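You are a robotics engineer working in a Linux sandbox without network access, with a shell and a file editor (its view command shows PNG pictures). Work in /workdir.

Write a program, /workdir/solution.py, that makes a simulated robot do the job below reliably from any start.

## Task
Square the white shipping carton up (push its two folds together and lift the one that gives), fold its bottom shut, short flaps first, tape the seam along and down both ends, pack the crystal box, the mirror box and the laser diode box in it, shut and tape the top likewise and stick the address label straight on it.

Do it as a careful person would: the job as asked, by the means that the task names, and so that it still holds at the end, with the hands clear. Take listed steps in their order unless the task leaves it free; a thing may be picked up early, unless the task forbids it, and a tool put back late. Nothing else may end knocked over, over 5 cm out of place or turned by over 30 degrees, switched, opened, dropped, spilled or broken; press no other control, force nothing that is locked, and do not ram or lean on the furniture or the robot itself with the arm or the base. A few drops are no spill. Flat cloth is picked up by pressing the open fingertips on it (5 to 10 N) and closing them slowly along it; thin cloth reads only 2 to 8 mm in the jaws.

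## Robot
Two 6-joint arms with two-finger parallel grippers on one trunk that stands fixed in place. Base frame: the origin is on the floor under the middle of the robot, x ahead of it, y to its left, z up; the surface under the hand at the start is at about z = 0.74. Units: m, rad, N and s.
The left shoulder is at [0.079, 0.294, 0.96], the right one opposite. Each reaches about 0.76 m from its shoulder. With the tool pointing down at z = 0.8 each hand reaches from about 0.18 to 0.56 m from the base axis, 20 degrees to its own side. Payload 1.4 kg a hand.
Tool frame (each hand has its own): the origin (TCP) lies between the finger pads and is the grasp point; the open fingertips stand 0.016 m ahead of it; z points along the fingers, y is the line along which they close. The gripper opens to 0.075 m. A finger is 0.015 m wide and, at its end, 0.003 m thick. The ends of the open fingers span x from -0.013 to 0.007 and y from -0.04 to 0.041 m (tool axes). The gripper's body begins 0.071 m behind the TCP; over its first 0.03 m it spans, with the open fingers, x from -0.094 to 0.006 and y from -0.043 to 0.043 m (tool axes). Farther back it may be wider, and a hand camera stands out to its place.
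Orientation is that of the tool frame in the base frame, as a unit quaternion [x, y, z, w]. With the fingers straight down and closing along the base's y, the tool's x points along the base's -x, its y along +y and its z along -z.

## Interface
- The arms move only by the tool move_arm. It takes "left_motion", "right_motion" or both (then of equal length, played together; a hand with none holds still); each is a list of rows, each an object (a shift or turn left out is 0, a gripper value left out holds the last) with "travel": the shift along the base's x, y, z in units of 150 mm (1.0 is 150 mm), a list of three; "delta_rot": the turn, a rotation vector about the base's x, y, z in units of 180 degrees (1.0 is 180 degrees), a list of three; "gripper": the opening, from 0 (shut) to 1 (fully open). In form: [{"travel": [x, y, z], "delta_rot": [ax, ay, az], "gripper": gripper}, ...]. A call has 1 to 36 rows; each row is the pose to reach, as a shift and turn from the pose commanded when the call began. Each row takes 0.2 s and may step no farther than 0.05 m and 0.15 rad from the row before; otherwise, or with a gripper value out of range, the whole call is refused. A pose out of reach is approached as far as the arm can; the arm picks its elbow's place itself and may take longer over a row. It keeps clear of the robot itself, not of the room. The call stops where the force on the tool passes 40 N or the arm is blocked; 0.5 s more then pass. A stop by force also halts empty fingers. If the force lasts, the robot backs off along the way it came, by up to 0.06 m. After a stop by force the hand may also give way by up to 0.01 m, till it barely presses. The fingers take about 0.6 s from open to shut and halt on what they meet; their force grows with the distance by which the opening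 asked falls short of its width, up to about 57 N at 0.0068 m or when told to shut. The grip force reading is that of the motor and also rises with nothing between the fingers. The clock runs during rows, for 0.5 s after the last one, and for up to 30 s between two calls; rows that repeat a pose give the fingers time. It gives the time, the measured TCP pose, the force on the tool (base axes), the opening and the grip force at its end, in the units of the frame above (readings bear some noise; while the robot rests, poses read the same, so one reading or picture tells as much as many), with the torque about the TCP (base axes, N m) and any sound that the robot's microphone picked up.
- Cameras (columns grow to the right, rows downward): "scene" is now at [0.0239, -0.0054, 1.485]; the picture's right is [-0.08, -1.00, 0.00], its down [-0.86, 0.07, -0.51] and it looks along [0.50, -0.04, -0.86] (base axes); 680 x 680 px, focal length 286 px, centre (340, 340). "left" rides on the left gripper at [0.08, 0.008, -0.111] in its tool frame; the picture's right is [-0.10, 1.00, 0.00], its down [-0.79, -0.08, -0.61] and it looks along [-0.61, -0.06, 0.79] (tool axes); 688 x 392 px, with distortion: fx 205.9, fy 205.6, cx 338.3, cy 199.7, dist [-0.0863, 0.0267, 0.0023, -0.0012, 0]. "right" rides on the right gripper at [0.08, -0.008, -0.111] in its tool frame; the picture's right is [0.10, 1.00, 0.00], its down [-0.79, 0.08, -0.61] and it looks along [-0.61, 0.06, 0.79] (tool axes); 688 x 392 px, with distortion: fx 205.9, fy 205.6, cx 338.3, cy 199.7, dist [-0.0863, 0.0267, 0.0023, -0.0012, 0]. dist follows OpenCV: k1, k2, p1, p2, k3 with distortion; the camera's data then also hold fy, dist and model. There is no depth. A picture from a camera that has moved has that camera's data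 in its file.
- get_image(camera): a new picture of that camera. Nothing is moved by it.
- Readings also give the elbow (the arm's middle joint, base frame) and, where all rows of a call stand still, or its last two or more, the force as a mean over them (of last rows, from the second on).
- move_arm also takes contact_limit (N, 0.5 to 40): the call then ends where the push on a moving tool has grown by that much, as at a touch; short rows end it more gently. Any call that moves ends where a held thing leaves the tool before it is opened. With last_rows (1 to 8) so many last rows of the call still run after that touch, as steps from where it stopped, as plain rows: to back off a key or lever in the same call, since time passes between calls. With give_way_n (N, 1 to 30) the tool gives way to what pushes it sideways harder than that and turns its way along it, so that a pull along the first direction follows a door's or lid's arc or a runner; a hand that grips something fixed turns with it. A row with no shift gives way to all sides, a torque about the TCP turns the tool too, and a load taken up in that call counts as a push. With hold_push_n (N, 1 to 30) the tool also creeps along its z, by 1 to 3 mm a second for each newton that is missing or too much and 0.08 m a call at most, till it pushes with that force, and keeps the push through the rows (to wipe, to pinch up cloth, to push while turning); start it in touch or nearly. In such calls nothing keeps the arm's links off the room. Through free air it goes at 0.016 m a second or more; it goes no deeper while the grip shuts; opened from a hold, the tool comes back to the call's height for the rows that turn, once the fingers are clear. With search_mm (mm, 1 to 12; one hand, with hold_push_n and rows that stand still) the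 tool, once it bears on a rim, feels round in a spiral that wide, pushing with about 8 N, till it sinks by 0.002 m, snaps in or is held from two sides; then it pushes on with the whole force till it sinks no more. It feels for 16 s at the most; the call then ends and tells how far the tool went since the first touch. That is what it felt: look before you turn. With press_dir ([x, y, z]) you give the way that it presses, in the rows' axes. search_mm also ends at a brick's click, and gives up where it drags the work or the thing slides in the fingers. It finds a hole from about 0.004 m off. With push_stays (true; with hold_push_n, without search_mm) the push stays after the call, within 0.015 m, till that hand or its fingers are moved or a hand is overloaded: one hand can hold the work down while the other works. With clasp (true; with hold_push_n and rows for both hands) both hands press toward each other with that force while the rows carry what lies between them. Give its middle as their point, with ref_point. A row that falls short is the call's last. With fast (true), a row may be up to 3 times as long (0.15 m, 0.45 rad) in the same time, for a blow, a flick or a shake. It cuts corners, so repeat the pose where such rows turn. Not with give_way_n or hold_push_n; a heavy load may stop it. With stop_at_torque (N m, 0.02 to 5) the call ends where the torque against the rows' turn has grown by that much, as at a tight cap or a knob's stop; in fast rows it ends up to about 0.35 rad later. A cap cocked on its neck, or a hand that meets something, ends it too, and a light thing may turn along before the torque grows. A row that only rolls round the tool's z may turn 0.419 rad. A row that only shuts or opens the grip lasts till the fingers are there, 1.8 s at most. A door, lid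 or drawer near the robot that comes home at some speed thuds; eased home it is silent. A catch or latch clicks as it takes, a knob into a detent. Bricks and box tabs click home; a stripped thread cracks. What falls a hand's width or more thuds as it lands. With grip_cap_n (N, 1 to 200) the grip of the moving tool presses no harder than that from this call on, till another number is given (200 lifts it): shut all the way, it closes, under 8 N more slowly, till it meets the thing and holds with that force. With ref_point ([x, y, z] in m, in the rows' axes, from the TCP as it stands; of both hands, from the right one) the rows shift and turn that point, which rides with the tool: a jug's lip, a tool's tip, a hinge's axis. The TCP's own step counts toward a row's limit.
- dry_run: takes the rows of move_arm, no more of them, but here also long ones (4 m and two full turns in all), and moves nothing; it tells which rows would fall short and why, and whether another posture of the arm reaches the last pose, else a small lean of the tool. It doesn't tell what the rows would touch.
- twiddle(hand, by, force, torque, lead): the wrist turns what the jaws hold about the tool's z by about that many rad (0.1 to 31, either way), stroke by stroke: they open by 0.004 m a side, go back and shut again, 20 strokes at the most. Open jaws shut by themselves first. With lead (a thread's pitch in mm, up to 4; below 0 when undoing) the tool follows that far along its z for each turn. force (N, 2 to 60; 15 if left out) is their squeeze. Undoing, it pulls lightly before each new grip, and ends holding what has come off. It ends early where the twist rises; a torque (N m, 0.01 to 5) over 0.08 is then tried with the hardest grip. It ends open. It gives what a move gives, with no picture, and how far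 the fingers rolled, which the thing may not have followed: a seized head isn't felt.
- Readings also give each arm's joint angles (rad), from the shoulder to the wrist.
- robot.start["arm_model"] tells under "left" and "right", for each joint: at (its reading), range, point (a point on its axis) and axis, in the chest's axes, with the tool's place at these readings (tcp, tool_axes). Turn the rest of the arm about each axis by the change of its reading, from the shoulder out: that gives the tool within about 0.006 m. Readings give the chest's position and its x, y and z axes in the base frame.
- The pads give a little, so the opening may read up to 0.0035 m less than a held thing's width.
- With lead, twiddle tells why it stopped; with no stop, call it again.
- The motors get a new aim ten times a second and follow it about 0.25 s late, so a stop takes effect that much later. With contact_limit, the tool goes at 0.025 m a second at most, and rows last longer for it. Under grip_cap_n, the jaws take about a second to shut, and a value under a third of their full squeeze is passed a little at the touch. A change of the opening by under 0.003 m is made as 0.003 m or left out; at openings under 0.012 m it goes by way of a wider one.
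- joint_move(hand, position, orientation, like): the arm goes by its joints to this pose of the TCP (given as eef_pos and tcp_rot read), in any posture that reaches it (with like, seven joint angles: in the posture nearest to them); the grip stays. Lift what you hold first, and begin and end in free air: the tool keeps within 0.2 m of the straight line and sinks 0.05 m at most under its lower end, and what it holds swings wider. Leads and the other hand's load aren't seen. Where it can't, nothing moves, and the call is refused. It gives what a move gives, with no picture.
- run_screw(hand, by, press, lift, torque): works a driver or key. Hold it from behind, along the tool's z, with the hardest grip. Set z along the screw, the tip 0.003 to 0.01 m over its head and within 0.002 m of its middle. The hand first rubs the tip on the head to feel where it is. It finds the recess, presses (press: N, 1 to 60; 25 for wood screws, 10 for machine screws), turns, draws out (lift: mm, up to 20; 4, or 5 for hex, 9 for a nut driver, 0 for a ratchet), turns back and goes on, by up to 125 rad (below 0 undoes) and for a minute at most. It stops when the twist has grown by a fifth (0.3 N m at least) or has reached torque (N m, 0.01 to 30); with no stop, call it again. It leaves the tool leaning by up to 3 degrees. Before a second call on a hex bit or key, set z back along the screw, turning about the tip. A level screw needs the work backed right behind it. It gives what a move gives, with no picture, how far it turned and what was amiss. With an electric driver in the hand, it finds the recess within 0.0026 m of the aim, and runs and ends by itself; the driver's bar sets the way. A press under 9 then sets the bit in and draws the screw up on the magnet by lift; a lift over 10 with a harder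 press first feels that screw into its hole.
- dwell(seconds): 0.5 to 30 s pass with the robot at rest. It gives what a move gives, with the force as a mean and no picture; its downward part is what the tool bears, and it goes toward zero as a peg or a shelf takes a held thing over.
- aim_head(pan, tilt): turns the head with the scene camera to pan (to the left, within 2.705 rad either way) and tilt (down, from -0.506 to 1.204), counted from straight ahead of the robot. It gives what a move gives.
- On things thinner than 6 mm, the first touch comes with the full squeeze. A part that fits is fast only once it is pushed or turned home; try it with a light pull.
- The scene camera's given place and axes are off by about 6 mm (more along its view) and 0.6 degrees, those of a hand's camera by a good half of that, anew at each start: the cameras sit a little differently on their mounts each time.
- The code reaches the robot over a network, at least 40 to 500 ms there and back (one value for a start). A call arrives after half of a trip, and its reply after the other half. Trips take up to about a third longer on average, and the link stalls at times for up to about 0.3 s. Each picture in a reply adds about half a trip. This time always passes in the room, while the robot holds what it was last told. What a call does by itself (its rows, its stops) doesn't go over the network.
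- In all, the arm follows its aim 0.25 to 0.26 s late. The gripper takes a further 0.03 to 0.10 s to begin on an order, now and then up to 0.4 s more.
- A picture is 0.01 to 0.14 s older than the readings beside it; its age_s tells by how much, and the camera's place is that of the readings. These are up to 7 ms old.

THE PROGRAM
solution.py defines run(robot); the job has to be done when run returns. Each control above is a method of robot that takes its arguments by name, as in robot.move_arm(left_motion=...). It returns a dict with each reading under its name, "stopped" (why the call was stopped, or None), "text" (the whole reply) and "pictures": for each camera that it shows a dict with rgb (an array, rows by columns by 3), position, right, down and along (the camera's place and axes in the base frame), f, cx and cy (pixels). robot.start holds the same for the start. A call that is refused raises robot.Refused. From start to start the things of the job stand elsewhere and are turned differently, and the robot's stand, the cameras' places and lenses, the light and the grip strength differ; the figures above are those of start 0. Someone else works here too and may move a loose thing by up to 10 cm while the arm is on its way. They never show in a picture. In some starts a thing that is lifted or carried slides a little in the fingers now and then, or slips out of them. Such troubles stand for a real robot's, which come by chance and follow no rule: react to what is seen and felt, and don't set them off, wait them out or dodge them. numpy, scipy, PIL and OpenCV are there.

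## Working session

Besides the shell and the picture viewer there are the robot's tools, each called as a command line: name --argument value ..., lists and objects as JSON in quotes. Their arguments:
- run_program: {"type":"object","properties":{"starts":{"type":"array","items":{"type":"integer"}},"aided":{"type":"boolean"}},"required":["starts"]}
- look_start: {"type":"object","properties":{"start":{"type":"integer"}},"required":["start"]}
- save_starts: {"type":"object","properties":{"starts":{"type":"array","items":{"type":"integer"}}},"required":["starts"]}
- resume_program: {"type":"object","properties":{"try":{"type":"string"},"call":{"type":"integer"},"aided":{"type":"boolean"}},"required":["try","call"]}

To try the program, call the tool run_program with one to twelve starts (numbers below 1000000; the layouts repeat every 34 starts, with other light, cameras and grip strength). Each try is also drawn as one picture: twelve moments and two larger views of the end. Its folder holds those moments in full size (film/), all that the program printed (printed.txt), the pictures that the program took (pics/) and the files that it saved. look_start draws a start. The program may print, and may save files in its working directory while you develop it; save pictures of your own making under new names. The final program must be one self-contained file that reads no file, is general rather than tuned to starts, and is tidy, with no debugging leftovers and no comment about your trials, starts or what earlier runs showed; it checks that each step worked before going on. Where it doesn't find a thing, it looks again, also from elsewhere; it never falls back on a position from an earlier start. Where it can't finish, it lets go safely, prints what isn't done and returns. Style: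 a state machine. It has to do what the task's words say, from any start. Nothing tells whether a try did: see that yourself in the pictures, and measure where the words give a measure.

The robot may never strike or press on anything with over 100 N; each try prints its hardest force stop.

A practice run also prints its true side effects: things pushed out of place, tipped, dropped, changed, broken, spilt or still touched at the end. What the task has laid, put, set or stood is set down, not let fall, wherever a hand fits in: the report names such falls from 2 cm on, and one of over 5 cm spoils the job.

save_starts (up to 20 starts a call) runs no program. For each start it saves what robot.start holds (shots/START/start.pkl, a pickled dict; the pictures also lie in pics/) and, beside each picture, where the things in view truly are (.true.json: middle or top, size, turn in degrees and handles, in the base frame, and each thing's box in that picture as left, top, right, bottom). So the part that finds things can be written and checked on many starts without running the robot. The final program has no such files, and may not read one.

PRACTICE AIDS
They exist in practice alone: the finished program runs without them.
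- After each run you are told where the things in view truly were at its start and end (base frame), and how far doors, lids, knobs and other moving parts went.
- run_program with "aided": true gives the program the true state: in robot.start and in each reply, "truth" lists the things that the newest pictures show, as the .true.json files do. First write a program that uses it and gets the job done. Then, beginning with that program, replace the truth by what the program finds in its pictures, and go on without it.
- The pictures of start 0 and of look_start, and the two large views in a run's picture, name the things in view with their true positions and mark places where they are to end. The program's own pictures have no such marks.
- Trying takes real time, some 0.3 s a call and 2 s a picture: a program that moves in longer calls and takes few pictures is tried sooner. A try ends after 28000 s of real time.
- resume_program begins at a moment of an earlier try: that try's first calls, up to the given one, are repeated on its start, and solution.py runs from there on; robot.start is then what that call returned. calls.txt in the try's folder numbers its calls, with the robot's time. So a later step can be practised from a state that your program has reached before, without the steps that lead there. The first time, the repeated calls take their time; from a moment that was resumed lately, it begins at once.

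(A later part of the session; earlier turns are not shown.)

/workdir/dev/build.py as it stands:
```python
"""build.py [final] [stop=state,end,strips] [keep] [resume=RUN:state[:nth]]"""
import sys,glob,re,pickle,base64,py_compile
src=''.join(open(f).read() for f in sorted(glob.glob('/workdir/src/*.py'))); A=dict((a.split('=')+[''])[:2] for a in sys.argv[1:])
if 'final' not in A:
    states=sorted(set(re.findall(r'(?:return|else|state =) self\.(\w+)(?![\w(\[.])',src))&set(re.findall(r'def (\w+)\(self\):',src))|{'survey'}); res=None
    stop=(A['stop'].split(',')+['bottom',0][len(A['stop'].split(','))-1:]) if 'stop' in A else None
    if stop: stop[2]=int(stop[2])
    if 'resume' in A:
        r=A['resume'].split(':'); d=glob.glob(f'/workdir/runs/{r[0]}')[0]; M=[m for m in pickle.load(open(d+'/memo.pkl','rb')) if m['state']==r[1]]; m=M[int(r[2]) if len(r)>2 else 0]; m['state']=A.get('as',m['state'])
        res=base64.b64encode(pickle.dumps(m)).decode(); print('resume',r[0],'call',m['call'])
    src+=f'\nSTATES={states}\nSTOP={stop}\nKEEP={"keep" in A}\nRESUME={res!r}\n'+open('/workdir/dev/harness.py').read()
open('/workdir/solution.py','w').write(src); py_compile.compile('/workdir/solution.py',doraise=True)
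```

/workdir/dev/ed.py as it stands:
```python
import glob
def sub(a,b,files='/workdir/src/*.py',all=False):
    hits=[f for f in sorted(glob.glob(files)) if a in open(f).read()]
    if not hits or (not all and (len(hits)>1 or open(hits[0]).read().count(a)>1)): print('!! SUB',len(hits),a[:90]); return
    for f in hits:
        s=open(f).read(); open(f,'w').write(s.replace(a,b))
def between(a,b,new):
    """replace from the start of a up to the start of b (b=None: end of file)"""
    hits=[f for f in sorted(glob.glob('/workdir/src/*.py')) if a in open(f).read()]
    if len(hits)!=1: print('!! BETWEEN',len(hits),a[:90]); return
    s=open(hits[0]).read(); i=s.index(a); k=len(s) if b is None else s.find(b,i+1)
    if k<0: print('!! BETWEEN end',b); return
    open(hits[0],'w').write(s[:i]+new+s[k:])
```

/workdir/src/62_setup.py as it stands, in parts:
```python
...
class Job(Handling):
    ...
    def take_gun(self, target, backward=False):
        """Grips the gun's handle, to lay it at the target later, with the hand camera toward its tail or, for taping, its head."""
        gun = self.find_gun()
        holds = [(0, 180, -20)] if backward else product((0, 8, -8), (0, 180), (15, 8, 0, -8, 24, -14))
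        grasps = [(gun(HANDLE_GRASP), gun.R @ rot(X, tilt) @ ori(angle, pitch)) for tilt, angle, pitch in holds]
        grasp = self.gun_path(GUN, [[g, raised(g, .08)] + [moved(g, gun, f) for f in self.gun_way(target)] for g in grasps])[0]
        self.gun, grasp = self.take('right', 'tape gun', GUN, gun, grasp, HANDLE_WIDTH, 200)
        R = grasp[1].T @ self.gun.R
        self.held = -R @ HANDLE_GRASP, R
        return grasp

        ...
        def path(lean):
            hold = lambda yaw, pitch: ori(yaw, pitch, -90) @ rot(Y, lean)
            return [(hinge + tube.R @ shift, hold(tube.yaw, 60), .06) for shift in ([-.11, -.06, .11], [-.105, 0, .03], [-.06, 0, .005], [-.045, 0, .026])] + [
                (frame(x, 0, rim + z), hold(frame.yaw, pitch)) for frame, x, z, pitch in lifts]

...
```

resume_program --try "154_start194" --call 172 --aided true

```text
start 194: the program ran to its end; ended at 415 s after 66 calls; force stops 0; side effects: pk carton back bottom is still touched; pk carton front bottom is still touched; picture: runs/156_start194/film.png
truly, at the start (base frame, m): white shipping carton middle [0.319, 0.002, 0.742], turned -69.0 degrees; crystal box middle [0.339, 0.308, 0.757], turned 72.0 degrees; white shipping carton inside top [0.277, -0.013, 0.818], turned -69.0 degrees; mirror box middle [0.391, 0.2, 0.757], turned -175.0 degrees; laser diode box middle [0.228, 0.179, 0.755], turned 152.0 degrees; address label middle [0.49, 0.161, 0.815], turned -76.0 degrees; white shipping carton front bottom flap middle [0.236, -0.029, 0.742], turned to 0.0 degrees (shut 90.0, open 0.0); white shipping carton left bottom flap middle [0.227, 0.005, 0.748], turned to 0.0 degrees (shut 90.0, open 0.0); white shipping carton back bottom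 flap middle [0.289, -0.169, 0.751], turned to 0.0 degrees (shut 90.0, open 0.0); white shipping carton left wall middle [0.307, 0.035, 0.748], turned to 2.0 degrees (shut 90.0, open 0.0); white shipping carton back wall middle [0.372, -0.138, 0.751], turned to 178.0 degrees (shut 90.0, open 0.0); white shipping carton front top flap middle [0.402, 0.034, 0.742], turned to 0.0 degrees (shut 90.0, open 0.0); white shipping carton left top flap middle [0.386, 0.065, 0.748], turned to 0.0 degrees (shut 90.0, open 0.0); white shipping carton back top flap middle [0.455, -0.106, 0.751], turned to 0.0 degrees (shut 90.0, open 0.0); label feeder middle [0.516, 0.167, 0.777], turned -76.0 degrees; red tape gun middle [0.364, -0.465, 0.769], turned 32.0 degrees
truly, at the end (base frame, m): white shipping carton middle [0.332, -0.065, 0.866], turned -96.0 degrees; crystal box middle [0.339, 0.308, 0.757], turned 72.0 degrees; white shipping carton inside top [0.409, -0.073, 0.911], turned -96.0 degrees; mirror box middle [0.391, 0.2, 0.757], turned -175.0 degrees; laser diode box middle [0.228, 0.179, 0.755], turned 152.0 degrees; address label middle [0.49, 0.161, 0.815], turned -76.0 degrees; white shipping carton left bottom flap middle [0.416, 0.0, 0.915], turned to 87.9 degrees (shut 90.0, open 0.0); white shipping carton back bottom flap middle [0.454, -0.078, 0.938], turned to 56.1 degrees (shut 90.0, open 0.0); white shipping carton front bottom flap middle [0.365, -0.068, 0.936], turned to 60.2 degrees (shut 90.0, open 0.0); white shipping carton left wall middle [0.42, 0.038, 0.866], turned to 89.7 degrees (shut 90.0, open 0.0); white shipping carton back wall middle [0.485, -0.081, 0.866], turned to 90.3 degrees (shut 90.0, open 0.0); white shipping carton right bottom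 flap middle [0.401, -0.146, 0.915], turned to 87.6 degrees (shut 90.0, open 0.0); white shipping carton left top flap middle [0.42, 0.037, 0.782], turned to 1.3 degrees (shut 90.0, open 0.0); red tape gun middle [0.379, -0.544, 0.769], turned -109.0 degrees; white shipping carton right wall middle [0.397, -0.184, 0.866], turned to 89.7 degrees (shut 90.0, open 0.0); white shipping carton back top flap middle [0.484, -0.081, 0.778], turned to 1.0 degrees (shut 90.0, open 0.0)
truly, parts that move: white shipping carton front bottom flap turns from 90 (shut) to 0 (open) degrees: 0 at the start, 0 to 90.3 on the way, 60.2 at the end; white shipping carton left bottom flap turns from 90 (shut) to 0 (open) degrees: 0 at the start, 0 to 90 on the way, 87.9 at the end; white shipping carton back bottom flap turns from 90 (shut) to 0 (open) degrees: 0 at the start, 0 to 90.3 on the way, 56.1 at the end; white shipping carton left wall turns from 90 (shut) to 0 (open) degrees: 2 at the start, 2 to 89.7 on the way, 89.7 at the end; white shipping carton back wall turns from 90 (shut) to 0 (open) degrees: 178 at the start, 90.3 to 178 on the way, 90.3 at the end; white shipping carton front top flap turns from 90 (shut) to 0 (open) degrees: 0 at the start, -0.6 to 0 on the way, -0 at the end; white shipping carton left top flap turns from 90 (shut) to 0 (open) degrees: 0 at the start, 0 to 1.3 on the way, 1.3 at the end; white shipping carton back top flap turns from 90 (shut) to 0 (open) degrees: 0 at the start, 0 to 1.6 on the way, 1 at the end
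The job is at its end.
```

```bash
cd /workdir; grep " X \|FAILED\|STOP" runs/156*/log.txt | cut -c1-230
```

```text
    X 0 0.0 [ 0.4 -1.1 -1.1 -5.5  0.1  1. ] [-12.5 -38.9   0.  122.8  18.1  77.9  11.8] [ 3.  3. 36.] [-0.0819, -0.2679, 1.1659] [0.6, -0.4, -1.6] [-0.09, 0.04, 0.0]
    X 0 -0.018 [ 0.4 -1.2 -0.7 -5.7  0.   1. ] [-12.6 -40.1   0.  127.2  14.9  77.9  11.8] [ 3.  3. 35.] [-0.0859, -0.267, 1.1621] [0.5, -0.3, -2.2] [-0.09, 0.02, 0.03]
    X 0 -0.019 [ 0.4 -1.2 -1.  -5.3  0.1  1. ] [-12.6 -40.1   0.  127.6  14.4  77.8  11.8] [ 3.  3. 35.] [-0.087, -0.2671, 1.162] [0.4, -1.0, -1.6] [-0.07, 0.07, -0.01]
    X 0 -0.02 [ 0.5 -1.2 -1.1 -5.2 -0.1  1.1] [-12.6 -40.2   0.  127.9  14.1  77.9  11.8] [ 3.  3. 36.] [-0.087, -0.2671, 1.162] [0.9, -0.2, -3.2] [-0.12, 0.03, 0.02]
    X 0 -0.021 [ 0.5 -1.3 -0.9 -5.3 -0.1  1.1] [-12.6 -40.2   0.  128.   14.   77.9  11.8] [ 3.  3. 35.] [-0.087, -0.2671, 1.162] [0.6, -0.7, -3.1] [-0.14, 0.0, 0.03]
    X 0 -0.022 [ 0.4 -1.4 -0.9 -5.2 -0.   1.1] [-12.6 -40.3   0.  128.3  13.7  77.9  11.8] [ 2.  3. 35.] [-0.0869, -0.2669, 1.1611] [0.0, -1.1, -2.6] [-0.08, 0.03, 0.01]
    X 0 -0.024 [ 0.4 -1.3 -1.  -5.1 -0.   1.1] [-12.6 -40.5   0.  128.9  13.3  77.9  11.8] [ 3.  3. 36.] [-0.088, -0.2669, 1.1611] [1.2, -1.2, -2.5] [-0.12, 0.02, 0.02]
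    X 0 -0.03 [ 0.4 -1.1 -1.  -5.6 -0.   1.1] [-12.6 -41.1   0.  130.5  12.5  77.8  11.8] [ 4.  2. 36.] [-0.0901, -0.2659, 1.159] [0.0, -1.1, -2.7] [-0.11, 0.07, -0.01]
    X 0 -0.04 [ 0.3 -1.2 -0.9 -5.4  0.2  1.1] [-12.6 -41.6   0.  132.9  10.5  77.8  11.8] [ 4.  2. 35.] [-0.091, -0.266, 1.157] [1.1, -0.5, -3.0] [-0.07, 0.01, -0.01]
    X 0 -0.05 [ 0.2 -1.2 -1.  -5.5  0.2  1. ] [-12.4 -42.    0.  135.4   8.6  78.1  11.8] [ 4.  2. 36.] [-0.0928, -0.2661, 1.156] [1.2, 0.1, -2.2] [-0.1, 0.08, -0.04]
    X 0 -0.06 [ 0.1 -1.1 -1.  -5.4  0.2  1.1] [-12.3 -42.6   0.  137.8   6.6  78.1  11.8] [ 5.  1. 35.] [-0.0949, -0.2661, 1.1541] [0.6, 0.4, -1.9] [-0.08, 0.13, 0.0]
   STOP {'stopped': 'stopped in row 1 (right hand): the arm was blocked; the commanded pose is now the measured one', 'time_s': 351.6, 'left_eef_pos': [0.4116, 0.014, 0.9475], 'left_tcp_rot': [0.671, 0.619, -0.3, 0.277], 'left_wri
    FAILED 0 -0.061
    X 0 -0.061 [0. 0. 0. 0. 0. 0.] [-12.4 -42.    0.  139.1  11.3  78.5  11.1] [0. 0. 0.] [-0.093, -0.2661, 1.156] [-0.4, 0.0, -3.8] [-0.09, -0.13, -0.01]
    X 0 -0.062 [ 0.  -1.9 -0.5  0.6  0.2  0.3] [-1.220e+01 -4.190e+01  0.000e+00  1.378e+02  1.000e-01  7.800e+01
   STOP {'stopped': 'stopped in row 1 (right hand): the arm was blocked; the commanded pose is now the measured one', 'time_s': 355.3, 'left_eef_pos': [0.4141, 0.0086, 0.9568], 'left_tcp_rot': [0.672, 0.607, -0.306, 0.293], 'left_
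    FAILED 0 -0.07
    X 0 -0.07 [0. 0. 0. 0. 0. 0.] [-11.9 -41.6   0.  140.2   4.4  78.4  11.9] [0. 0. 0.] [-0.0919, -0.2681, 1.158] [-0.5, -0.9, -3.2] [-0.09, -0.03, 0.03]
    X -0.015 0.0 [-0.4 -1.7 -0.3  1.4  0.5  0. ] [-12.6 -41.4   0.  122.8  13.6  77.4  12.5] [-9.  1.  5.] [-0.0907, -0.2661, 1.1579] [-1.2, -0.3, -8.9] [-0.12, 0.0, 0.04]
   STOP {'stopped': 'stopped in row 3 (right hand): the arm was blocked; the commanded pose is now the measured one', 'time_s': 360.3, 'left_eef_pos': [0.4153, 0.0056, 0.9619], 'left_tcp_rot': [0.673, 0.6, -0.309, 0.302], 'left_wr
    FAILED -0.015 -0.018
    X -0.015 -0.018 [0. 0. 0. 0. 0. 0.] [-12.9 -42.    0.  127.9  16.8  77.5  12. ] [0. 0. 0.] [-0.0931, -0.265, 1.1561] [0.8, 0.1, -3.3] [-0.11, -0.09, 0.01]
    X -0.015 -0.019 [-0.4 -1.  -0.4  0.5  0.6  0.4] [-12.4 -43.7   0.  127.9  11.1  77.8  12.3] [-5.  1.  6.] [-0.0991, -0.2649, 1.151] [0.3, -0.5, -5.1] [-0.08, 0.04, -0.02]
    X -0.015 -0.02 [-0.6 -1.1 -0.2  0.4  0.7  0.4] [-12.2 -43.7   0.  127.9  11.1  78.   12.3] [-5.  0.  6.] [-0.099, -0.2661, 1.1509] [0.2, 0.2, -3.4] [-0.09, 0.07, 0.01]
    X -0.015 -0.021 [-0.6 -1.1  0.1  0.2  0.7  0.4] [-12.2 -43.8   0.  128.   11.   77.9  12.3] [-5.  0.  5.] [-0.099, -0.2661, 1.1509] [1.0, -1.1, -3.2] [-0.07, 0.09, -0.02]
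    X -0.015 -0.022 [-0.4 -1.  -0.1  0.3  0.6  0.3] [-12.4 -44.    0.  128.2  10.9  77.8  12.3] [-4.  1.  4.] [-0.0991, -0.2652, 1.1501] [0.1, -0.4, -2.8] [-0.12, 0.07, -0.03]
    X -0.015 -0.024 [-0.5 -1.1  0.2  0.2  0.7  0.3] [-12.4 -44.    0.  128.6  10.5  77.8  12.3] [-4.  1.  3.] [-0.1001, -0.265, 1.1501] [0.8, -0.3, -4.0] [-0.07, 0.08, 0.0]
   STOP {'stopped': 'stopped in row 1 (right hand): the arm was blocked; the commanded pose is now the measured one', 'time_s': 366.3, 'left_eef_pos': [0.4158, 0.0037, 0.9644], 'left_tcp_rot': [0.673, 0.597, -0.311, 0.307], 'left_
    FAILED -0.015 -0.03
    X -0.015 -0.03 [0. 0. 0. 0. 0. 0.] [-12.5 -43.9   0.  131.4  15.2  78.   11.8] [0. 0. 0.] [-0.099, -0.2651, 1.15] [-0.5, 0.1, -2.7] [-0.07, -0.01, 0.05]
   STOP {'stopped': 'stopped in row 4 (right hand): the arm was blocked; the commanded pose is now the measured one', 'time_s': 368.2, 'left_eef_pos': [0.4162, 0.0032, 0.9655], 'left_tcp_rot': [0.673, 0.595, -0.312, 0.309], 'left_
    FAILED -0.015 -0.04
    X -0.015 -0.04 [0. 0. 0. 0. 0. 0.] [-13.  -44.2   0.  133.9  12.8  77.7  11.8] [0. 0. 0.] [-0.1, -0.2629, 1.149] [0.5, -0.3, -3.2] [-0.04, -0.02, 0.04]
   STOP {'stopped': 'stopped in row 4 (right hand): the arm was blocked; the commanded pose is now the measured one', 'time_s': 370.1, 'left_eef_pos': [0.4162, 0.0027, 0.966], 'left_tcp_rot': [0.673, 0.594, -0.313, 0.31], 'left_wr
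    FAILED -0.015 -0.05
    X -0.015 -0.05 [0. 0. 0. 0. 0. 0.] [-12.9 -44.8   0.  136.4  10.7  77.4  11.8] [0. 0. 0.] [-0.1019, -0.2631, 1.147] [-0.8, -0.4, -2.9] [-0.08, -0.01, -0.04]
    X -0.015 -0.06 [-0.1 -1.4  0.3  0.4  0.3  0.5] [-12.7 -46.2   0.  137.5   3.8  77.6  12.2] [-5.  2.  3.] [-0.106, -0.263, 1.143] [0.3, 1.1, -4.1] [-0.08, 0.06, -0.04]
    X -0.015 -0.061 [-0.2 -1.2  0.1  0.3  0.4  0.5] [-12.6 -46.4   0.  137.8   3.7  77.6  12.2] [-4.  2.  4.] [-0.107, -0.2628, 1.142] [0.8, 0.8, -2.6] [-0.08, 0.1, -0.01]
    X -0.015 -0.062 [-0.4 -1.3  0.2  0.3  0.6  0.4] [-12.4 -46.4   0.  138.1   3.5  77.7  12.2] [-4.  0.  4.] [-0.107, -0.2628, 1.142] [0.0, -0.4, -3.0] [-0.09, 0.05, -0.02]
   STOP {'stopped': 'stopped in row 1 (right hand): the arm was blocked; the commanded pose is now the measured one', 'time_s': 374.5, 'left_eef_pos': [0.416, 0.002, 0.9664], 'left_tcp_rot': [0.674, 0.593, -0.314, 0.31], 'left_wri
    FAILED -0.015 -0.07
    X -0.015 -0.07 [0. 0. 0. 0. 0. 0.] [-12.5 -46.    0.  141.1   7.7  77.9  11.7] [0. 0. 0.] [-0.1059, -0.2629, 1.143] [-0.2, 0.2, -2.9] [-0.04, -0.09, 0.01]
    X 0.015 0.0 [-0.2 -1.3 -0.6  1.5  0.5  0.5] [-11.4 -35.5   0.  121.2   8.8  78.8  12.5] [-7.  2.  6.] [-0.0709, -0.274, 1.175] [-1.4, 0.2, -6.0] [-0.09, 0.02, 0.01]
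   STOP {'stopped': 'stopped in row 3 (right hand): the arm was blocked; the commanded pose is now the measured one', 'time_s': 379.8, 'left_eef_pos': [0.4164, 0.0017, 0.9672], 'left_tcp_rot': [0.673, 0.592, -0.314, 0.312], 'left_
    FAILED 0.015 -0.018
    X 0.015 -0.018 [0. 0. 0. 0. 0. 0.] [-11.6 -35.6   0.  126.4  11.8  78.9  11.9] [0. 0. 0.] [-0.0707, -0.2729, 1.1749] [0.4, -0.1, -3.4] [-0.08, 0.02, 0.0]
   STOP {'stopped': 'stopped in row 6 (right hand): the arm was blocked; the commanded pose is now the measured one', 'time_s': 382.1, 'left_eef_pos': [0.4164, 0.0014, 0.9677], 'left_tcp_rot': [0.673, 0.592, -0.314, 0.313], 'left_
    FAILED 0.015 -0.019
    X 0.015 -0.019 [0. 0. 0. 0. 0. 0.] [-11.5 -35.6   0.  127.   11.4  79.1  12.1] [0. 0. 0.] [-0.0707, -0.2729, 1.1749] [-0.6, -0.5, -2.9] [-0.1, -0.06, 0.02]
   STOP {'stopped': 'stopped in row 6 (right hand): the arm was blocked; the commanded pose is now the measured one', 'time_s': 384.3, 'left_eef_pos': [0.4167, 0.0012, 0.968], 'left_tcp_rot': [0.673, 0.592, -0.314, 0.313], 'left_w
    FAILED 0.015 -0.02
    X 0.015 -0.02 [0. 0. 0. 0. 0. 0.] [-11.4 -35.9   0.  127.5  11.1  79.2  12.2] [0. 0. 0.] [-0.0721, -0.2729, 1.174] [-0.5, 0.5, -3.1] [-0.06, -0.1, -0.01]
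    X 0.015 -0.021 [-0.4 -1.6 -0.4  0.5  0.6  0.1] [-11.3 -36.6   0.  126.6   5.6  78.9  12.9] [-7.  1. 10.] [-0.075, -0.2732, 1.1719] [-0.4, -0.5, -6.3] [-0.09, 0.02, 0.0]
   STOP {'stopped': 'stopped in row 1 (right hand): the arm was blocked; the commanded pose is now the measured one', 'time_s': 387.4, 'left_eef_pos': [0.4168, 0.001, 0.9684], 'left_tcp_rot': [0.674, 0.591, -0.315, 0.314], 'left_w
    FAILED 0.015 -0.022
    X 0.015 -0.022 [0. 0. 0. 0. 0. 0.] [-11.5 -35.9   0.  127.8  10.9  79.1  12.3] [0. 0. 0.] [-0.0719, -0.2731, 1.174] [0.3, -0.4, -2.8] [-0.06, 0.01, -0.02]
    X 0.015 -0.024 [-0.3 -1.5 -0.2  0.   0.9  0.5] [-11.4 -36.9   0.  127.1   5.5  79.   12.6] [-6.  2. 10.] [-0.0759, -0.273, 1.1711] [0.7, -0.1, -4.1] [-0.12, 0.07, -0.06]
   STOP {'stopped': 'stopped in row 1 (right hand): the arm was blocked; the commanded pose is now the measured one', 'time_s': 390.5, 'left_eef_pos': [0.4168, 0.001, 0.9688], 'left_tcp_rot': [0.673, 0.59, -0.315, 0.314], 'left_wr
    FAILED 0.015 -0.03
    X 0.015 -0.03 [0. 0. 0. 0. 0. 0.] [-11.6 -36.5   0.  129.3   9.8  78.9  12. ] [0. 0. 0.] [-0.074, -0.2723, 1.1721] [0.3, 0.0, -2.7] [-0.1, -0.05, 0.0]
   STOP {'stopped': 'stopped in row 4 (right hand): the arm was blocked; the commanded pose is now the measured one', 'time_s': 392.4, 'left_eef_pos': [0.4168, 0.0009, 0.969], 'left_tcp_rot': [0.674, 0.59, -0.315, 0.314], 'left_wr
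    FAILED 0.015 -0.04
    X 0.015 -0.04 [0. 0. 0. 0. 0. 0.] [-11.8 -37.    0.  132.    7.5  78.8  12.2] [0. 0. 0.] [-0.076, -0.271, 1.1711] [-0.6, -0.3, -2.6] [-0.1, -0.07, -0.01]
   STOP {'stopped': 'stopped in row 4 (right hand): the arm was blocked; the commanded pose is now the measured one', 'time_s': 394.3, 'left_eef_pos': [0.4169, 0.0008, 0.9692], 'left_tcp_rot': [0.674, 0.59, -0.315, 0.314], 'left_w
    FAILED 0.015 -0.05
    X 0.015 -0.05 [0. 0. 0. 0. 0. 0.] [-11.6 -37.6   0.  134.8   5.1  79.1  12. ] [0. 0. 0.] [-0.0779, -0.2721, 1.1688] [-0.1, 1.1, -3.1] [-0.03, -0.02, 0.01]
    X 0.015 -0.06 [-0.4 -1.3  0.1  0.6  0.8  0.7] [-11.4 -38.6   0.  135.6  -2.2  79.   12.4] [-5.  2.  4.] [-0.0821, -0.271, 1.1659] [1.5, -0.8, -3.5] [-0.14, 0.06, -0.02]
   STOP {'stopped': 'stopped in row 1 (right hand): the arm was blocked; the commanded pose is now the measured one', 'time_s': 397.1, 'left_eef_pos': [0.4171, 0.0004, 0.9694], 'left_tcp_rot': [0.674, 0.59, -0.315, 0.315], 'left_w
    FAILED 0.015 -0.061
    X 0.015 -0.061 [0. 0. 0. 0. 0. 0.] [-11.5 -37.8   0.  136.7   3.4  79.3  11.8] [0. 0. 0.] [-0.0787, -0.272, 1.169] [0.1, -1.2, -3.6] [-0.07, -0.06, 0.01]
    X 0.015 -0.062 [-0.3 -1.5 -0.4  0.8  0.6  0.4] [-11.4 -38.4   0.  136.5  -2.7  78.9  12.7] [-5.  1.  9.] [-0.0812, -0.2721, 1.167] [0.8, 0.2, -8.0] [-0.07, -0.03, -0.08]
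   STOP {'stopped': 'stopped in row 1 (right hand): the arm was blocked; the commanded pose is now the measured one', 'time_s': 400.0, 'left_eef_pos': [0.4171, 0.0003, 0.9695], 'left_tcp_rot': [0.674, 0.59, -0.315, 0.315], 'left_w
    FAILED 0.015 -0.07
    X 0.015 -0.07 [0. 0. 0. 0. 0. 0.] [-11.3 -37.9   0.  138.9   1.4  79.2  12.1] [0. 0. 0.] [-0.0792, -0.2719, 1.168] [-0.1, 0.5, -3.4] [-0.05, -0.01, 0.0]
```

```bash
cd /workdir; rm src/68_exp.py; python3 - <<'E'
import sys; sys.path.insert(0,'dev')
from ed import *
sub("holds = [(0, 180, -20)] if backward","holds = [(0, 180, -29)] if backward")
E
python3 dev/build.py resume=154_start194:tape:0 stop=tip_over,bottom,2
```

```text
resume 154_start194 call 172
```

resume_program --try "154_start194" --call 172 --aided true

```text
start 194: the program ran to its end; ended at 529 s after 123 calls; force stops 0; side effects: none; picture: runs/157_start194/film.png
truly, at the start (base frame, m): white shipping carton middle [0.319, 0.002, 0.742], turned -69.0 degrees; crystal box middle [0.339, 0.308, 0.757], turned 72.0 degrees; white shipping carton inside top [0.277, -0.013, 0.818], turned -69.0 degrees; mirror box middle [0.391, 0.2, 0.757], turned -175.0 degrees; laser diode box middle [0.228, 0.179, 0.755], turned 152.0 degrees; address label middle [0.49, 0.161, 0.815], turned -76.0 degrees; white shipping carton front bottom flap middle [0.236, -0.029, 0.742], turned to 0.0 degrees (shut 90.0, open 0.0); white shipping carton left bottom flap middle [0.227, 0.005, 0.748], turned to 0.0 degrees (shut 90.0, open 0.0); white shipping carton back bottom flap middle [0.289, -0.169, 0.751], turned to 0.0 degrees (shut 90.0, open 0.0); white shipping carton left wall middle [0.307, 0.035, 0.748], turned to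 2.0 degrees (shut 90.0, open 0.0); white shipping carton back wall middle [0.372, -0.138, 0.751], turned to 178.0 degrees (shut 90.0, open 0.0); white shipping carton front top flap middle [0.402, 0.034, 0.742], turned to 0.0 degrees (shut 90.0, open 0.0); white shipping carton left top flap middle [0.386, 0.065, 0.748], turned to 0.0 degrees (shut 90.0, open 0.0); white shipping carton back top flap middle [0.455, -0.106, 0.751], turned to 0.0 degrees (shut 90.0, open 0.0); label feeder middle [0.516, 0.167, 0.777], turned -76.0 degrees; red tape gun middle [0.364, -0.465, 0.769], turned 32.0 degrees
truly, at the end (base frame, m): white shipping carton middle [0.493, -0.094, 0.866], turned 88.0 degrees; crystal box middle [0.339, 0.308, 0.757], turned 72.0 degrees; white shipping carton inside top [0.417, -0.091, 0.911], turned 88.0 degrees; mirror box middle [0.391, 0.2, 0.757], turned -175.0 degrees; laser diode box middle [0.228, 0.179, 0.755], turned 152.0 degrees; address label middle [0.49, 0.161, 0.815], turned -76.0 degrees; red tape gun middle [0.383, -0.558, 0.769], turned -110.0 degrees; white shipping carton right wall middle [0.421, 0.022, 0.866], turned to 89.3 degrees (shut 90.0, open 0.0); white shipping carton left wall middle [0.412, -0.202, 0.866], turned to 89.3 degrees (shut 90.0, open 0.0); white shipping carton right bottom flap middle [0.419, -0.017, 0.913], turned to 89.9 degrees (shut 90.0, open 0.0); label feeder middle [0.516, 0.167, 0.777], turned -76.0 degrees; white shipping carton left bottom flap middle [0.414, -0.164, 0.913], turned to 89.9 degrees (shut 90.0, open 0.0); white shipping carton left top flap middle [0.412, -0.201, 0.782], turned to 1.3 degrees (shut 90.0, open 0.0); white shipping carton back bottom flap middle [0.378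, -0.088, 0.917], turned to 90.3 degrees (shut 90.0, open 0.0); white shipping carton back wall middle [0.34, -0.086, 0.866], turned to 90.7 degrees (shut 90.0, open 0.0)
truly, parts that move: white shipping carton front bottom flap turns from 90 (shut) to 0 (open) degrees: 0 at the start, 0 to 90.3 on the way, 90.2 at the end; white shipping carton left bottom flap turns from 90 (shut) to 0 (open) degrees: 0 at the start, 0 to 90 on the way, 89.9 at the end; white shipping carton back bottom flap turns from 90 (shut) to 0 (open) degrees: 0 at the start, 0 to 90.3 on the way, 90.3 at the end; white shipping carton left wall turns from 90 (shut) to 0 (open) degrees: 2 at the start, 2 to 89.4 on the way, 89.3 at the end; white shipping carton back wall turns from 90 (shut) to 0 (open) degrees: 178 at the start, 90.6 to 178 on the way, 90.7 at the end; white shipping carton front top flap turns from 90 (shut) to 0 (open) degrees: 0 at the start, -0.6 to 0.6 on the way, 0.5 at the end; white shipping carton left top flap turns from 90 (shut) to 0 (open) degrees: 0 at the start, 0 to 1.3 on the way, 1.3 at the end; white shipping carton back top flap turns from 90 (shut) to 0 (open) degrees: 0 at the start, 0 to 1.6 on the way, 0.2 at the end
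The job is at its end.
```

```bash
cd /workdir; grep -v "ODD\|?" runs/157*/log.txt | cut -c1-150 | sed -n 8,75p
```

```text
  181 [323] home:867<shut_flaps:1544 r e[3,-2,0] a1 F[0,0,0] g0 m16   | C[0.332, -0.064, 0.866] y-96 t90 w89 bab=90 leb=90 rib=90 frb=90
  183 [328] take:885<take_gun:1216 r e[-2,0,1] a1 F[0,0,0] g75 m32   | C[0.332, -0.064, 0.866] y-96 t90 w89 bab=90 leb=90 rib=90 frb=90
  184 [329] take:886<take_gun:1216 r e[1,0,4] a1 F[0,-1,-1] g75 m39   | C[0.332, -0.064, 0.866] y-96 t90 w89 bab=90 leb=90 rib=90 frb=90
  186 [331] take:891<take_gun:1216 r e[2,-1,4] a0 F[0,-1,-1] g52 m40   | C[0.332, -0.064, 0.866] y-96 t90 w89 bab=90 leb=90 rib=90 frb=90
  187 [332] take:894<take_gun:1216 r e[3,-1,3] a0 F[0,0,-1] g22 m40   | C[0.332, -0.064, 0.866] y-96 t90 w89 bab=90 leb=90 rib=90 frb=90
  189 [334] tape:1596 r e[-4,-4,0] a2 F[0,0,6] g22 m40 H[76,-17,44] gf53   | C[0.332, -0.064, 0.866] y-96 t90 w89 bab=90 leb=90 rib=90 frb=90
  190 [341] tape:1598 r e[5,3,2] a2 F[-2,0,4] g22 m42 H[76,-18,41] gf53   | C[0.332, -0.064, 0.866] y-96 t90 w89 bab=90 leb=90 rib=90 frb=90
    held (array([-14.,   1.,  27.]), array([ 0.6, -7. , -0. ]))
  192 [344] roll:1573<tape:1601 r e[2,1,0] a1 F[-1,0,4] g22 m44 H[76,-17,41] gf53   | C[0.332, -0.064, 0.866] y-96 t90 w89 bab=90 leb=90 rib=90 frb=90
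    roll [ 0. 16. 28.] 0 [2. 4. 1.] -12.0 [-2. -4. -1.] 
  193 [344] roll:1573<tape:1601 r e[4,4,1] a1 F[-2,0,4] g22 m45 H[77,-18,41] gf53   | C[0.332, -0.064, 0.866] y-96 t90 w89 bab=90 leb=90 rib=90 frb=90
    roll [ 0. 16. 28.] 0 [2. 4. 0.] -12.0 [-5. -8. -2.] 
  194 [346] roll:1573<tape:1601 r e[-2,0,-11] a2 F[-1,0,4] g22 m45 H[76,-17,40] gf53   | C[0.332, -0.064, 0.866] y-96 t90 w89 bab=90 leb=90 rib=90 frb
    roll [ 0. 16. 28.] 1.5 [-13. -16.   0.] 3.0 [ 3.  1. -2.] 
  195 [347] roll:1573<tape:1601 r e[-2,-3,-3] a1 F[1,0,1] g22 m49 H[75,-17,40] gf53   | C[0.332, -0.064, 0.866] y-96 t90 w89 bab=90 leb=90 rib=90 frb=
    roll [ 0. 16. 13.] 2 [-2. -6.  0.] 9.0 [ 4.  5. -2.] 
  196 [348] roll:1573<tape:1601 r e[-2,-4,1] a1 F[1,0,-1] g22 m48 H[73,-16,40] gf53 rip  | C[0.332, -0.064, 0.866] y-96 t90 w89 bab=90 leb=90 rib=90 f
    roll [ 0. 16.  8.] 3.5 [ 2. -2.  0.] 10.0 [ 3.  6. -2.] rip
  197 [349] roll:1573<tape:1601 r e[-2,-3,0] a1 F[1,-1,-3] g22 m48 H[71,-18,41] gf53   | C[0.332, -0.064, 0.866] y-96 t90 w89 bab=90 leb=90 rib=90 frb
    roll [ 0. 16.  6.] 5.5 [-2.  0.  0.] 12.0 [ 4.  6. -2.] 
  198 [350] roll:1573<tape:1601 r e[-1,3,1] a1 F[0,-1,-3] g22 m50 H[72,-15,41] gf53   | C[0.332, -0.064, 0.866] y-96 t90 w89 bab=90 leb=90 rib=90 frb=
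    roll [0. 0. 4.] 5.5 [-1. 13.  0.] 12.0 [ 4. -2. -2.] 
  199 [352] roll:1573<tape:1601 r e[-3,4,0] a1 F[1,-2,-3] g22 m52 H[72,-16,40] gf52 rip  | C[0.332, -0.064, 0.866] y-96 t90 w89 bab=90 leb=90 rib=90 f
    roll [  0. -17.   4.] 5.5 [-2.  5.  0.] 12.0 [ 6. -5. -2.] rip
  200 [353] roll:1573<tape:1601 r e[-2,4,1] a1 F[1,-2,-3] g22 m53 H[72,-15,41] gf53 rip  | C[0.332, -0.064, 0.866] y-96 t90 w89 bab=90 leb=90 rib=90 f
    roll [  0. -34.   4.] 5.5 [-1.  2.  0.] 13.0 [ 6. -6. -2.] rip
  201 [354] roll:1573<tape:1601 r e[-2,5,0] a1 F[1,-2,-3] g22 m53 H[71,-15,41] gf54 rip  | C[0.332, -0.064, 0.866] y-96 t90 w89 bab=90 leb=90 rib=90 f
    roll [  0. -51.   4.] 5.5 [-0.  2.  0.] 13.0 [ 6. -7. -2.] rip
  202 [355] roll:1573<tape:1601 r e[-2,5,0] a2 F[1,-2,-3] g22 m54 H[72,-16,41] gf53 rip  | C[0.332, -0.064, 0.866] y-96 t90 w89 bab=90 leb=90 rib=90 f
    roll [  0. -68.   4.] 5.5 [0. 3. 0.] 13.0 [ 6. -9. -2.] rip
  203 [356] roll:1573<tape:1601 r e[-2,5,0] a1 F[1,-2,-3] g22 m54 H[72,-16,41] gf53 rip  | C[0.332, -0.064, 0.866] y-96 t90 w89 bab=90 leb=90 rib=90 f
    roll [  0. -85.   4.] 5.5 [-0. -0.  0.] 13.0 [ 6. -9. -2.] rip
  204 [357] roll:1573<tape:1601 r e[-2,5,0] a2 F[1,-2,-3] g22 m54 H[71,-16,41] gf53 rip  | C[0.332, -0.064, 0.866] y-96 t90 w89 bab=90 leb=90 rib=90 f
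    roll [  0. -99.   4.] 5.5 [0. 1. 0.] 13.0 [ 6. -9. -2.] rip
  205 [359] tape:1603 l e[-1,0,-4] a1 F[0,1,1] g40 m27 H[71,-16,41] gf53   | C[0.332, -0.064, 0.866] y-96 t90 w89 bab=90 leb=90 rib=90 frb=90
  206 [363] take_brace:1527<tape:1604 l e[-1,-2,2] a0 F[0,0,0] g60 m22 H[71,-16,41] gf53   | C[0.332, -0.064, 0.866] y-96 t90 w89 bab=90 leb=90 rib=90
  207 [365] take_brace:1528<tape:1604 l e[1,9,-7] a3 F[0,-2,-7] g60 m35 H[71,-16,41] gf52   | C[0.332, -0.064, 0.866] y-96 t90 w89 bab=90 leb=90 rib=9
  208 [369] tape:1605 r e[2,1,3] a1 F[-1,0,4] g22 m53 H[76,-18,41] gf53   | C[0.332, -0.064, 0.866] y-96 t90 w89 bab=90 leb=90 rib=90 frb=90
  209 [370] roll:1573<tape:1606 l e[1,9,-7] a3 F[0,-2,-8] g60 m35 r e[3,0,3] a1 F[-1,0,4] g22 m53 H[75,-19,41] gf53   | C[0.332, -0.064, 0.866] y-96 t
    roll [   0. -136.  -20.] 0 [6. 3. 4.] -12.0 [-6. -3. -4.] 
  210 [371] roll:1573<tape:1606 l e[1,9,-7] a3 F[0,-2,-8] g60 m35 r e[3,1,3] a1 F[-1,0,4] g22 m51 H[76,-18,41] gf53   | C[0.332, -0.064, 0.866] y-96 t
    roll [   0. -136.  -20.] 0 [-0.  1.  0.] -12.0 [-6. -3. -4.] 
  211 [372] roll:1573<tape:1606 l e[1,8,-7] a2 F[0,-3,-7] g60 m35 r e[2,6,4] a3 F[-1,1,4] g22 m51 H[74,-19,41] gf53   | C[0.333, -0.065, 0.866] y-96 t
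    roll [   0. -136.  -20.] 1.5 [-4.  0.  4.] -0.0 [-3. -3. -7.] 
  212 [373] roll:1573<tape:1606 l e[1,8,-7] a2 F[0,-4,-7] g60 m35 r e[3,1,4] a2 F[0,3,3] g22 m51 H[73,-21,41] gf53 rip  | C[0.333, -0.065, 0.866] y-96
    roll [   0. -124.  -20.] 2 [ 3.  0. -0.] 1.0 [-5. -3. -7.] rip
  213 [374] roll:1573<tape:1606 l e[0,1,-7] a1 F[0,-4,-6] g60 m35 r e[5,3,6] a2 F[-1,5,4] g22 m51 LAG46 H[74,-23,41] gf54   | C[0.333, -0.063, 0.866] 
    roll [   0. -123.  -20.] 3.5 [3. 0. 2.] 7.0 [-7. -3. -8.] 
  214 [376] roll:1573<tape:1606 l e[0,0,-7] a1 F[-1,-5,-6] g60 m35 r e[5,3,9] a3 F[0,9,3] g22 m50 LAG61 H[73,-27,41] gf53   | C[0.333, -0.062, 0.866] 
    roll [   0. -117.  -20.] 5.5 [3. 0. 5.] 14.0 [ -9.  -3. -11.] 
  215 [377] roll:1573<tape:1606 l e[0,0,-7] a1 F[-1,-5,-6] g60 m35 r e[7,-1,11] a3 F[-1,9,4] g22 m49 LAG66 H[73,-27,40] gf53 rip  | C[0.333, -0.062, 0
    roll [   0. -110.  -33.] 5.5 [8. 0. 3.] 15.0 [-14.  -3. -12.] rip
  216 [378] roll:1573<tape:1606 l e[0,0,-7] a1 F[-1,-5,-6] g60 m35 r e[8,-2,13] a3 F[-1,9,3] g22 m45 LAG65 H[72,-27,41] gf53 rip  | C[0.333, -0.062, 0
    roll [   0. -109.  -46.] 5.5 [5. 0. 4.] 15.0 [-17.  -3. -14.] rip
  217 [379] roll:1573<tape:1606 l e[0,0,-7] a1 F[-1,-5,-6] g60 m35 r e[8,-2,13] a3 F[-1,9,3] g22 m41 LAG65 H[73,-27,40] gf53   | C[0.333, -0.062, 0.86
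    roll [   0. -109.  -59.] 5.5 [2. 0. 1.] 15.0 [-18.  -3. -15.] 
  218 [380] roll:1573<tape:1606 l e[0,0,-7] a1 F[-1,-5,-6] g60 m35 r e[8,-2,13] a3 F[-1,10,3] g22 m38 LAG65 H[73,-27,40] gf53   | C[0.333, -0.062, 0.8
    roll [   0. -109.  -69.] 5.5 [1. 0. 1.] 15.0 [-19.  -3. -16.] 
  219 [382] tape:1607 l e[2,3,-9] a2 F[0,1,-8] g61 m35 r e[3,1,5] a1 F[-1,0,4] g22 m38 H[75,-20,41] gf53 snap  | C[0.333, -0.062, 0.866] y-95 t90 w89 
  220 [384] tape:1608 r e[3,1,2] a1 F[-1,0,4] g22 m47 H[76,-21,42] gf53   | C[0.333, -0.062, 0.866] y-95 t90 w89 bab=90 leb=90 rib=90 frb=90
  221 [391] put_back:924<tape:1609 r e[-3,-4,5] a2 F[0,-1,4] g22 m37 H[78,-15,45] gf53   | C[0.333, -0.062, 0.866] y-95 t90 w89 bab=90 leb=90 rib=90 f
  222 [393] put_back:927<tape:1609 r e[1,1,4] a1 F[0,-1,-2] g22 m37 H[79,-15,43] gf53   | C[0.333, -0.062, 0.866] y-95 t90 w89 bab=90 leb=90 rib=90 fr
  223 [394] let_go:906<put_back:928 r e[1,0,3] a0 F[0,-1,-1] g44 m37   | C[0.333, -0.062, 0.866] y-95 t90 w89 bab=90 leb=90 rib=90 frb=90
  224 [396] let_go:907<put_back:928 r e[0,0,-4] a0 F[0,1,1] g44 m37   | C[0.333, -0.062, 0.866] y-95 t90 w89 bab=90 leb=90 rib=90 frb=90
  225 [398] tape:1610 l e[-2,0,-4] a0 F[0,1,1] g60 m22   | C[0.332, -0.062, 0.866] y-95 t90 w89 bab=90 leb=90 rib=90 frb=90
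  226 [401] home:867<tape:1611 l e[3,-4,0] a0 F[0,1,0] g60 m11 r e[1,-3,2] a1 F[0,0,-1] g44 m16   | C[0.332, -0.062, 0.866] y-95 t90 w89 bab=90 leb=90
== check_tape bottom call 226 t 401 | C[0.332, -0.062, 0.866] y-95 t90 w89 bab=90 leb=90 rib=90 frb=90
  229 [406] check_tape:1618 r e[2,-1,1] a0 F[0,0,0] g75 m35   | C[0.332, -0.062, 0.866] y-95 t90 w89 bab=90 leb=90 rib=90 frb=90
```

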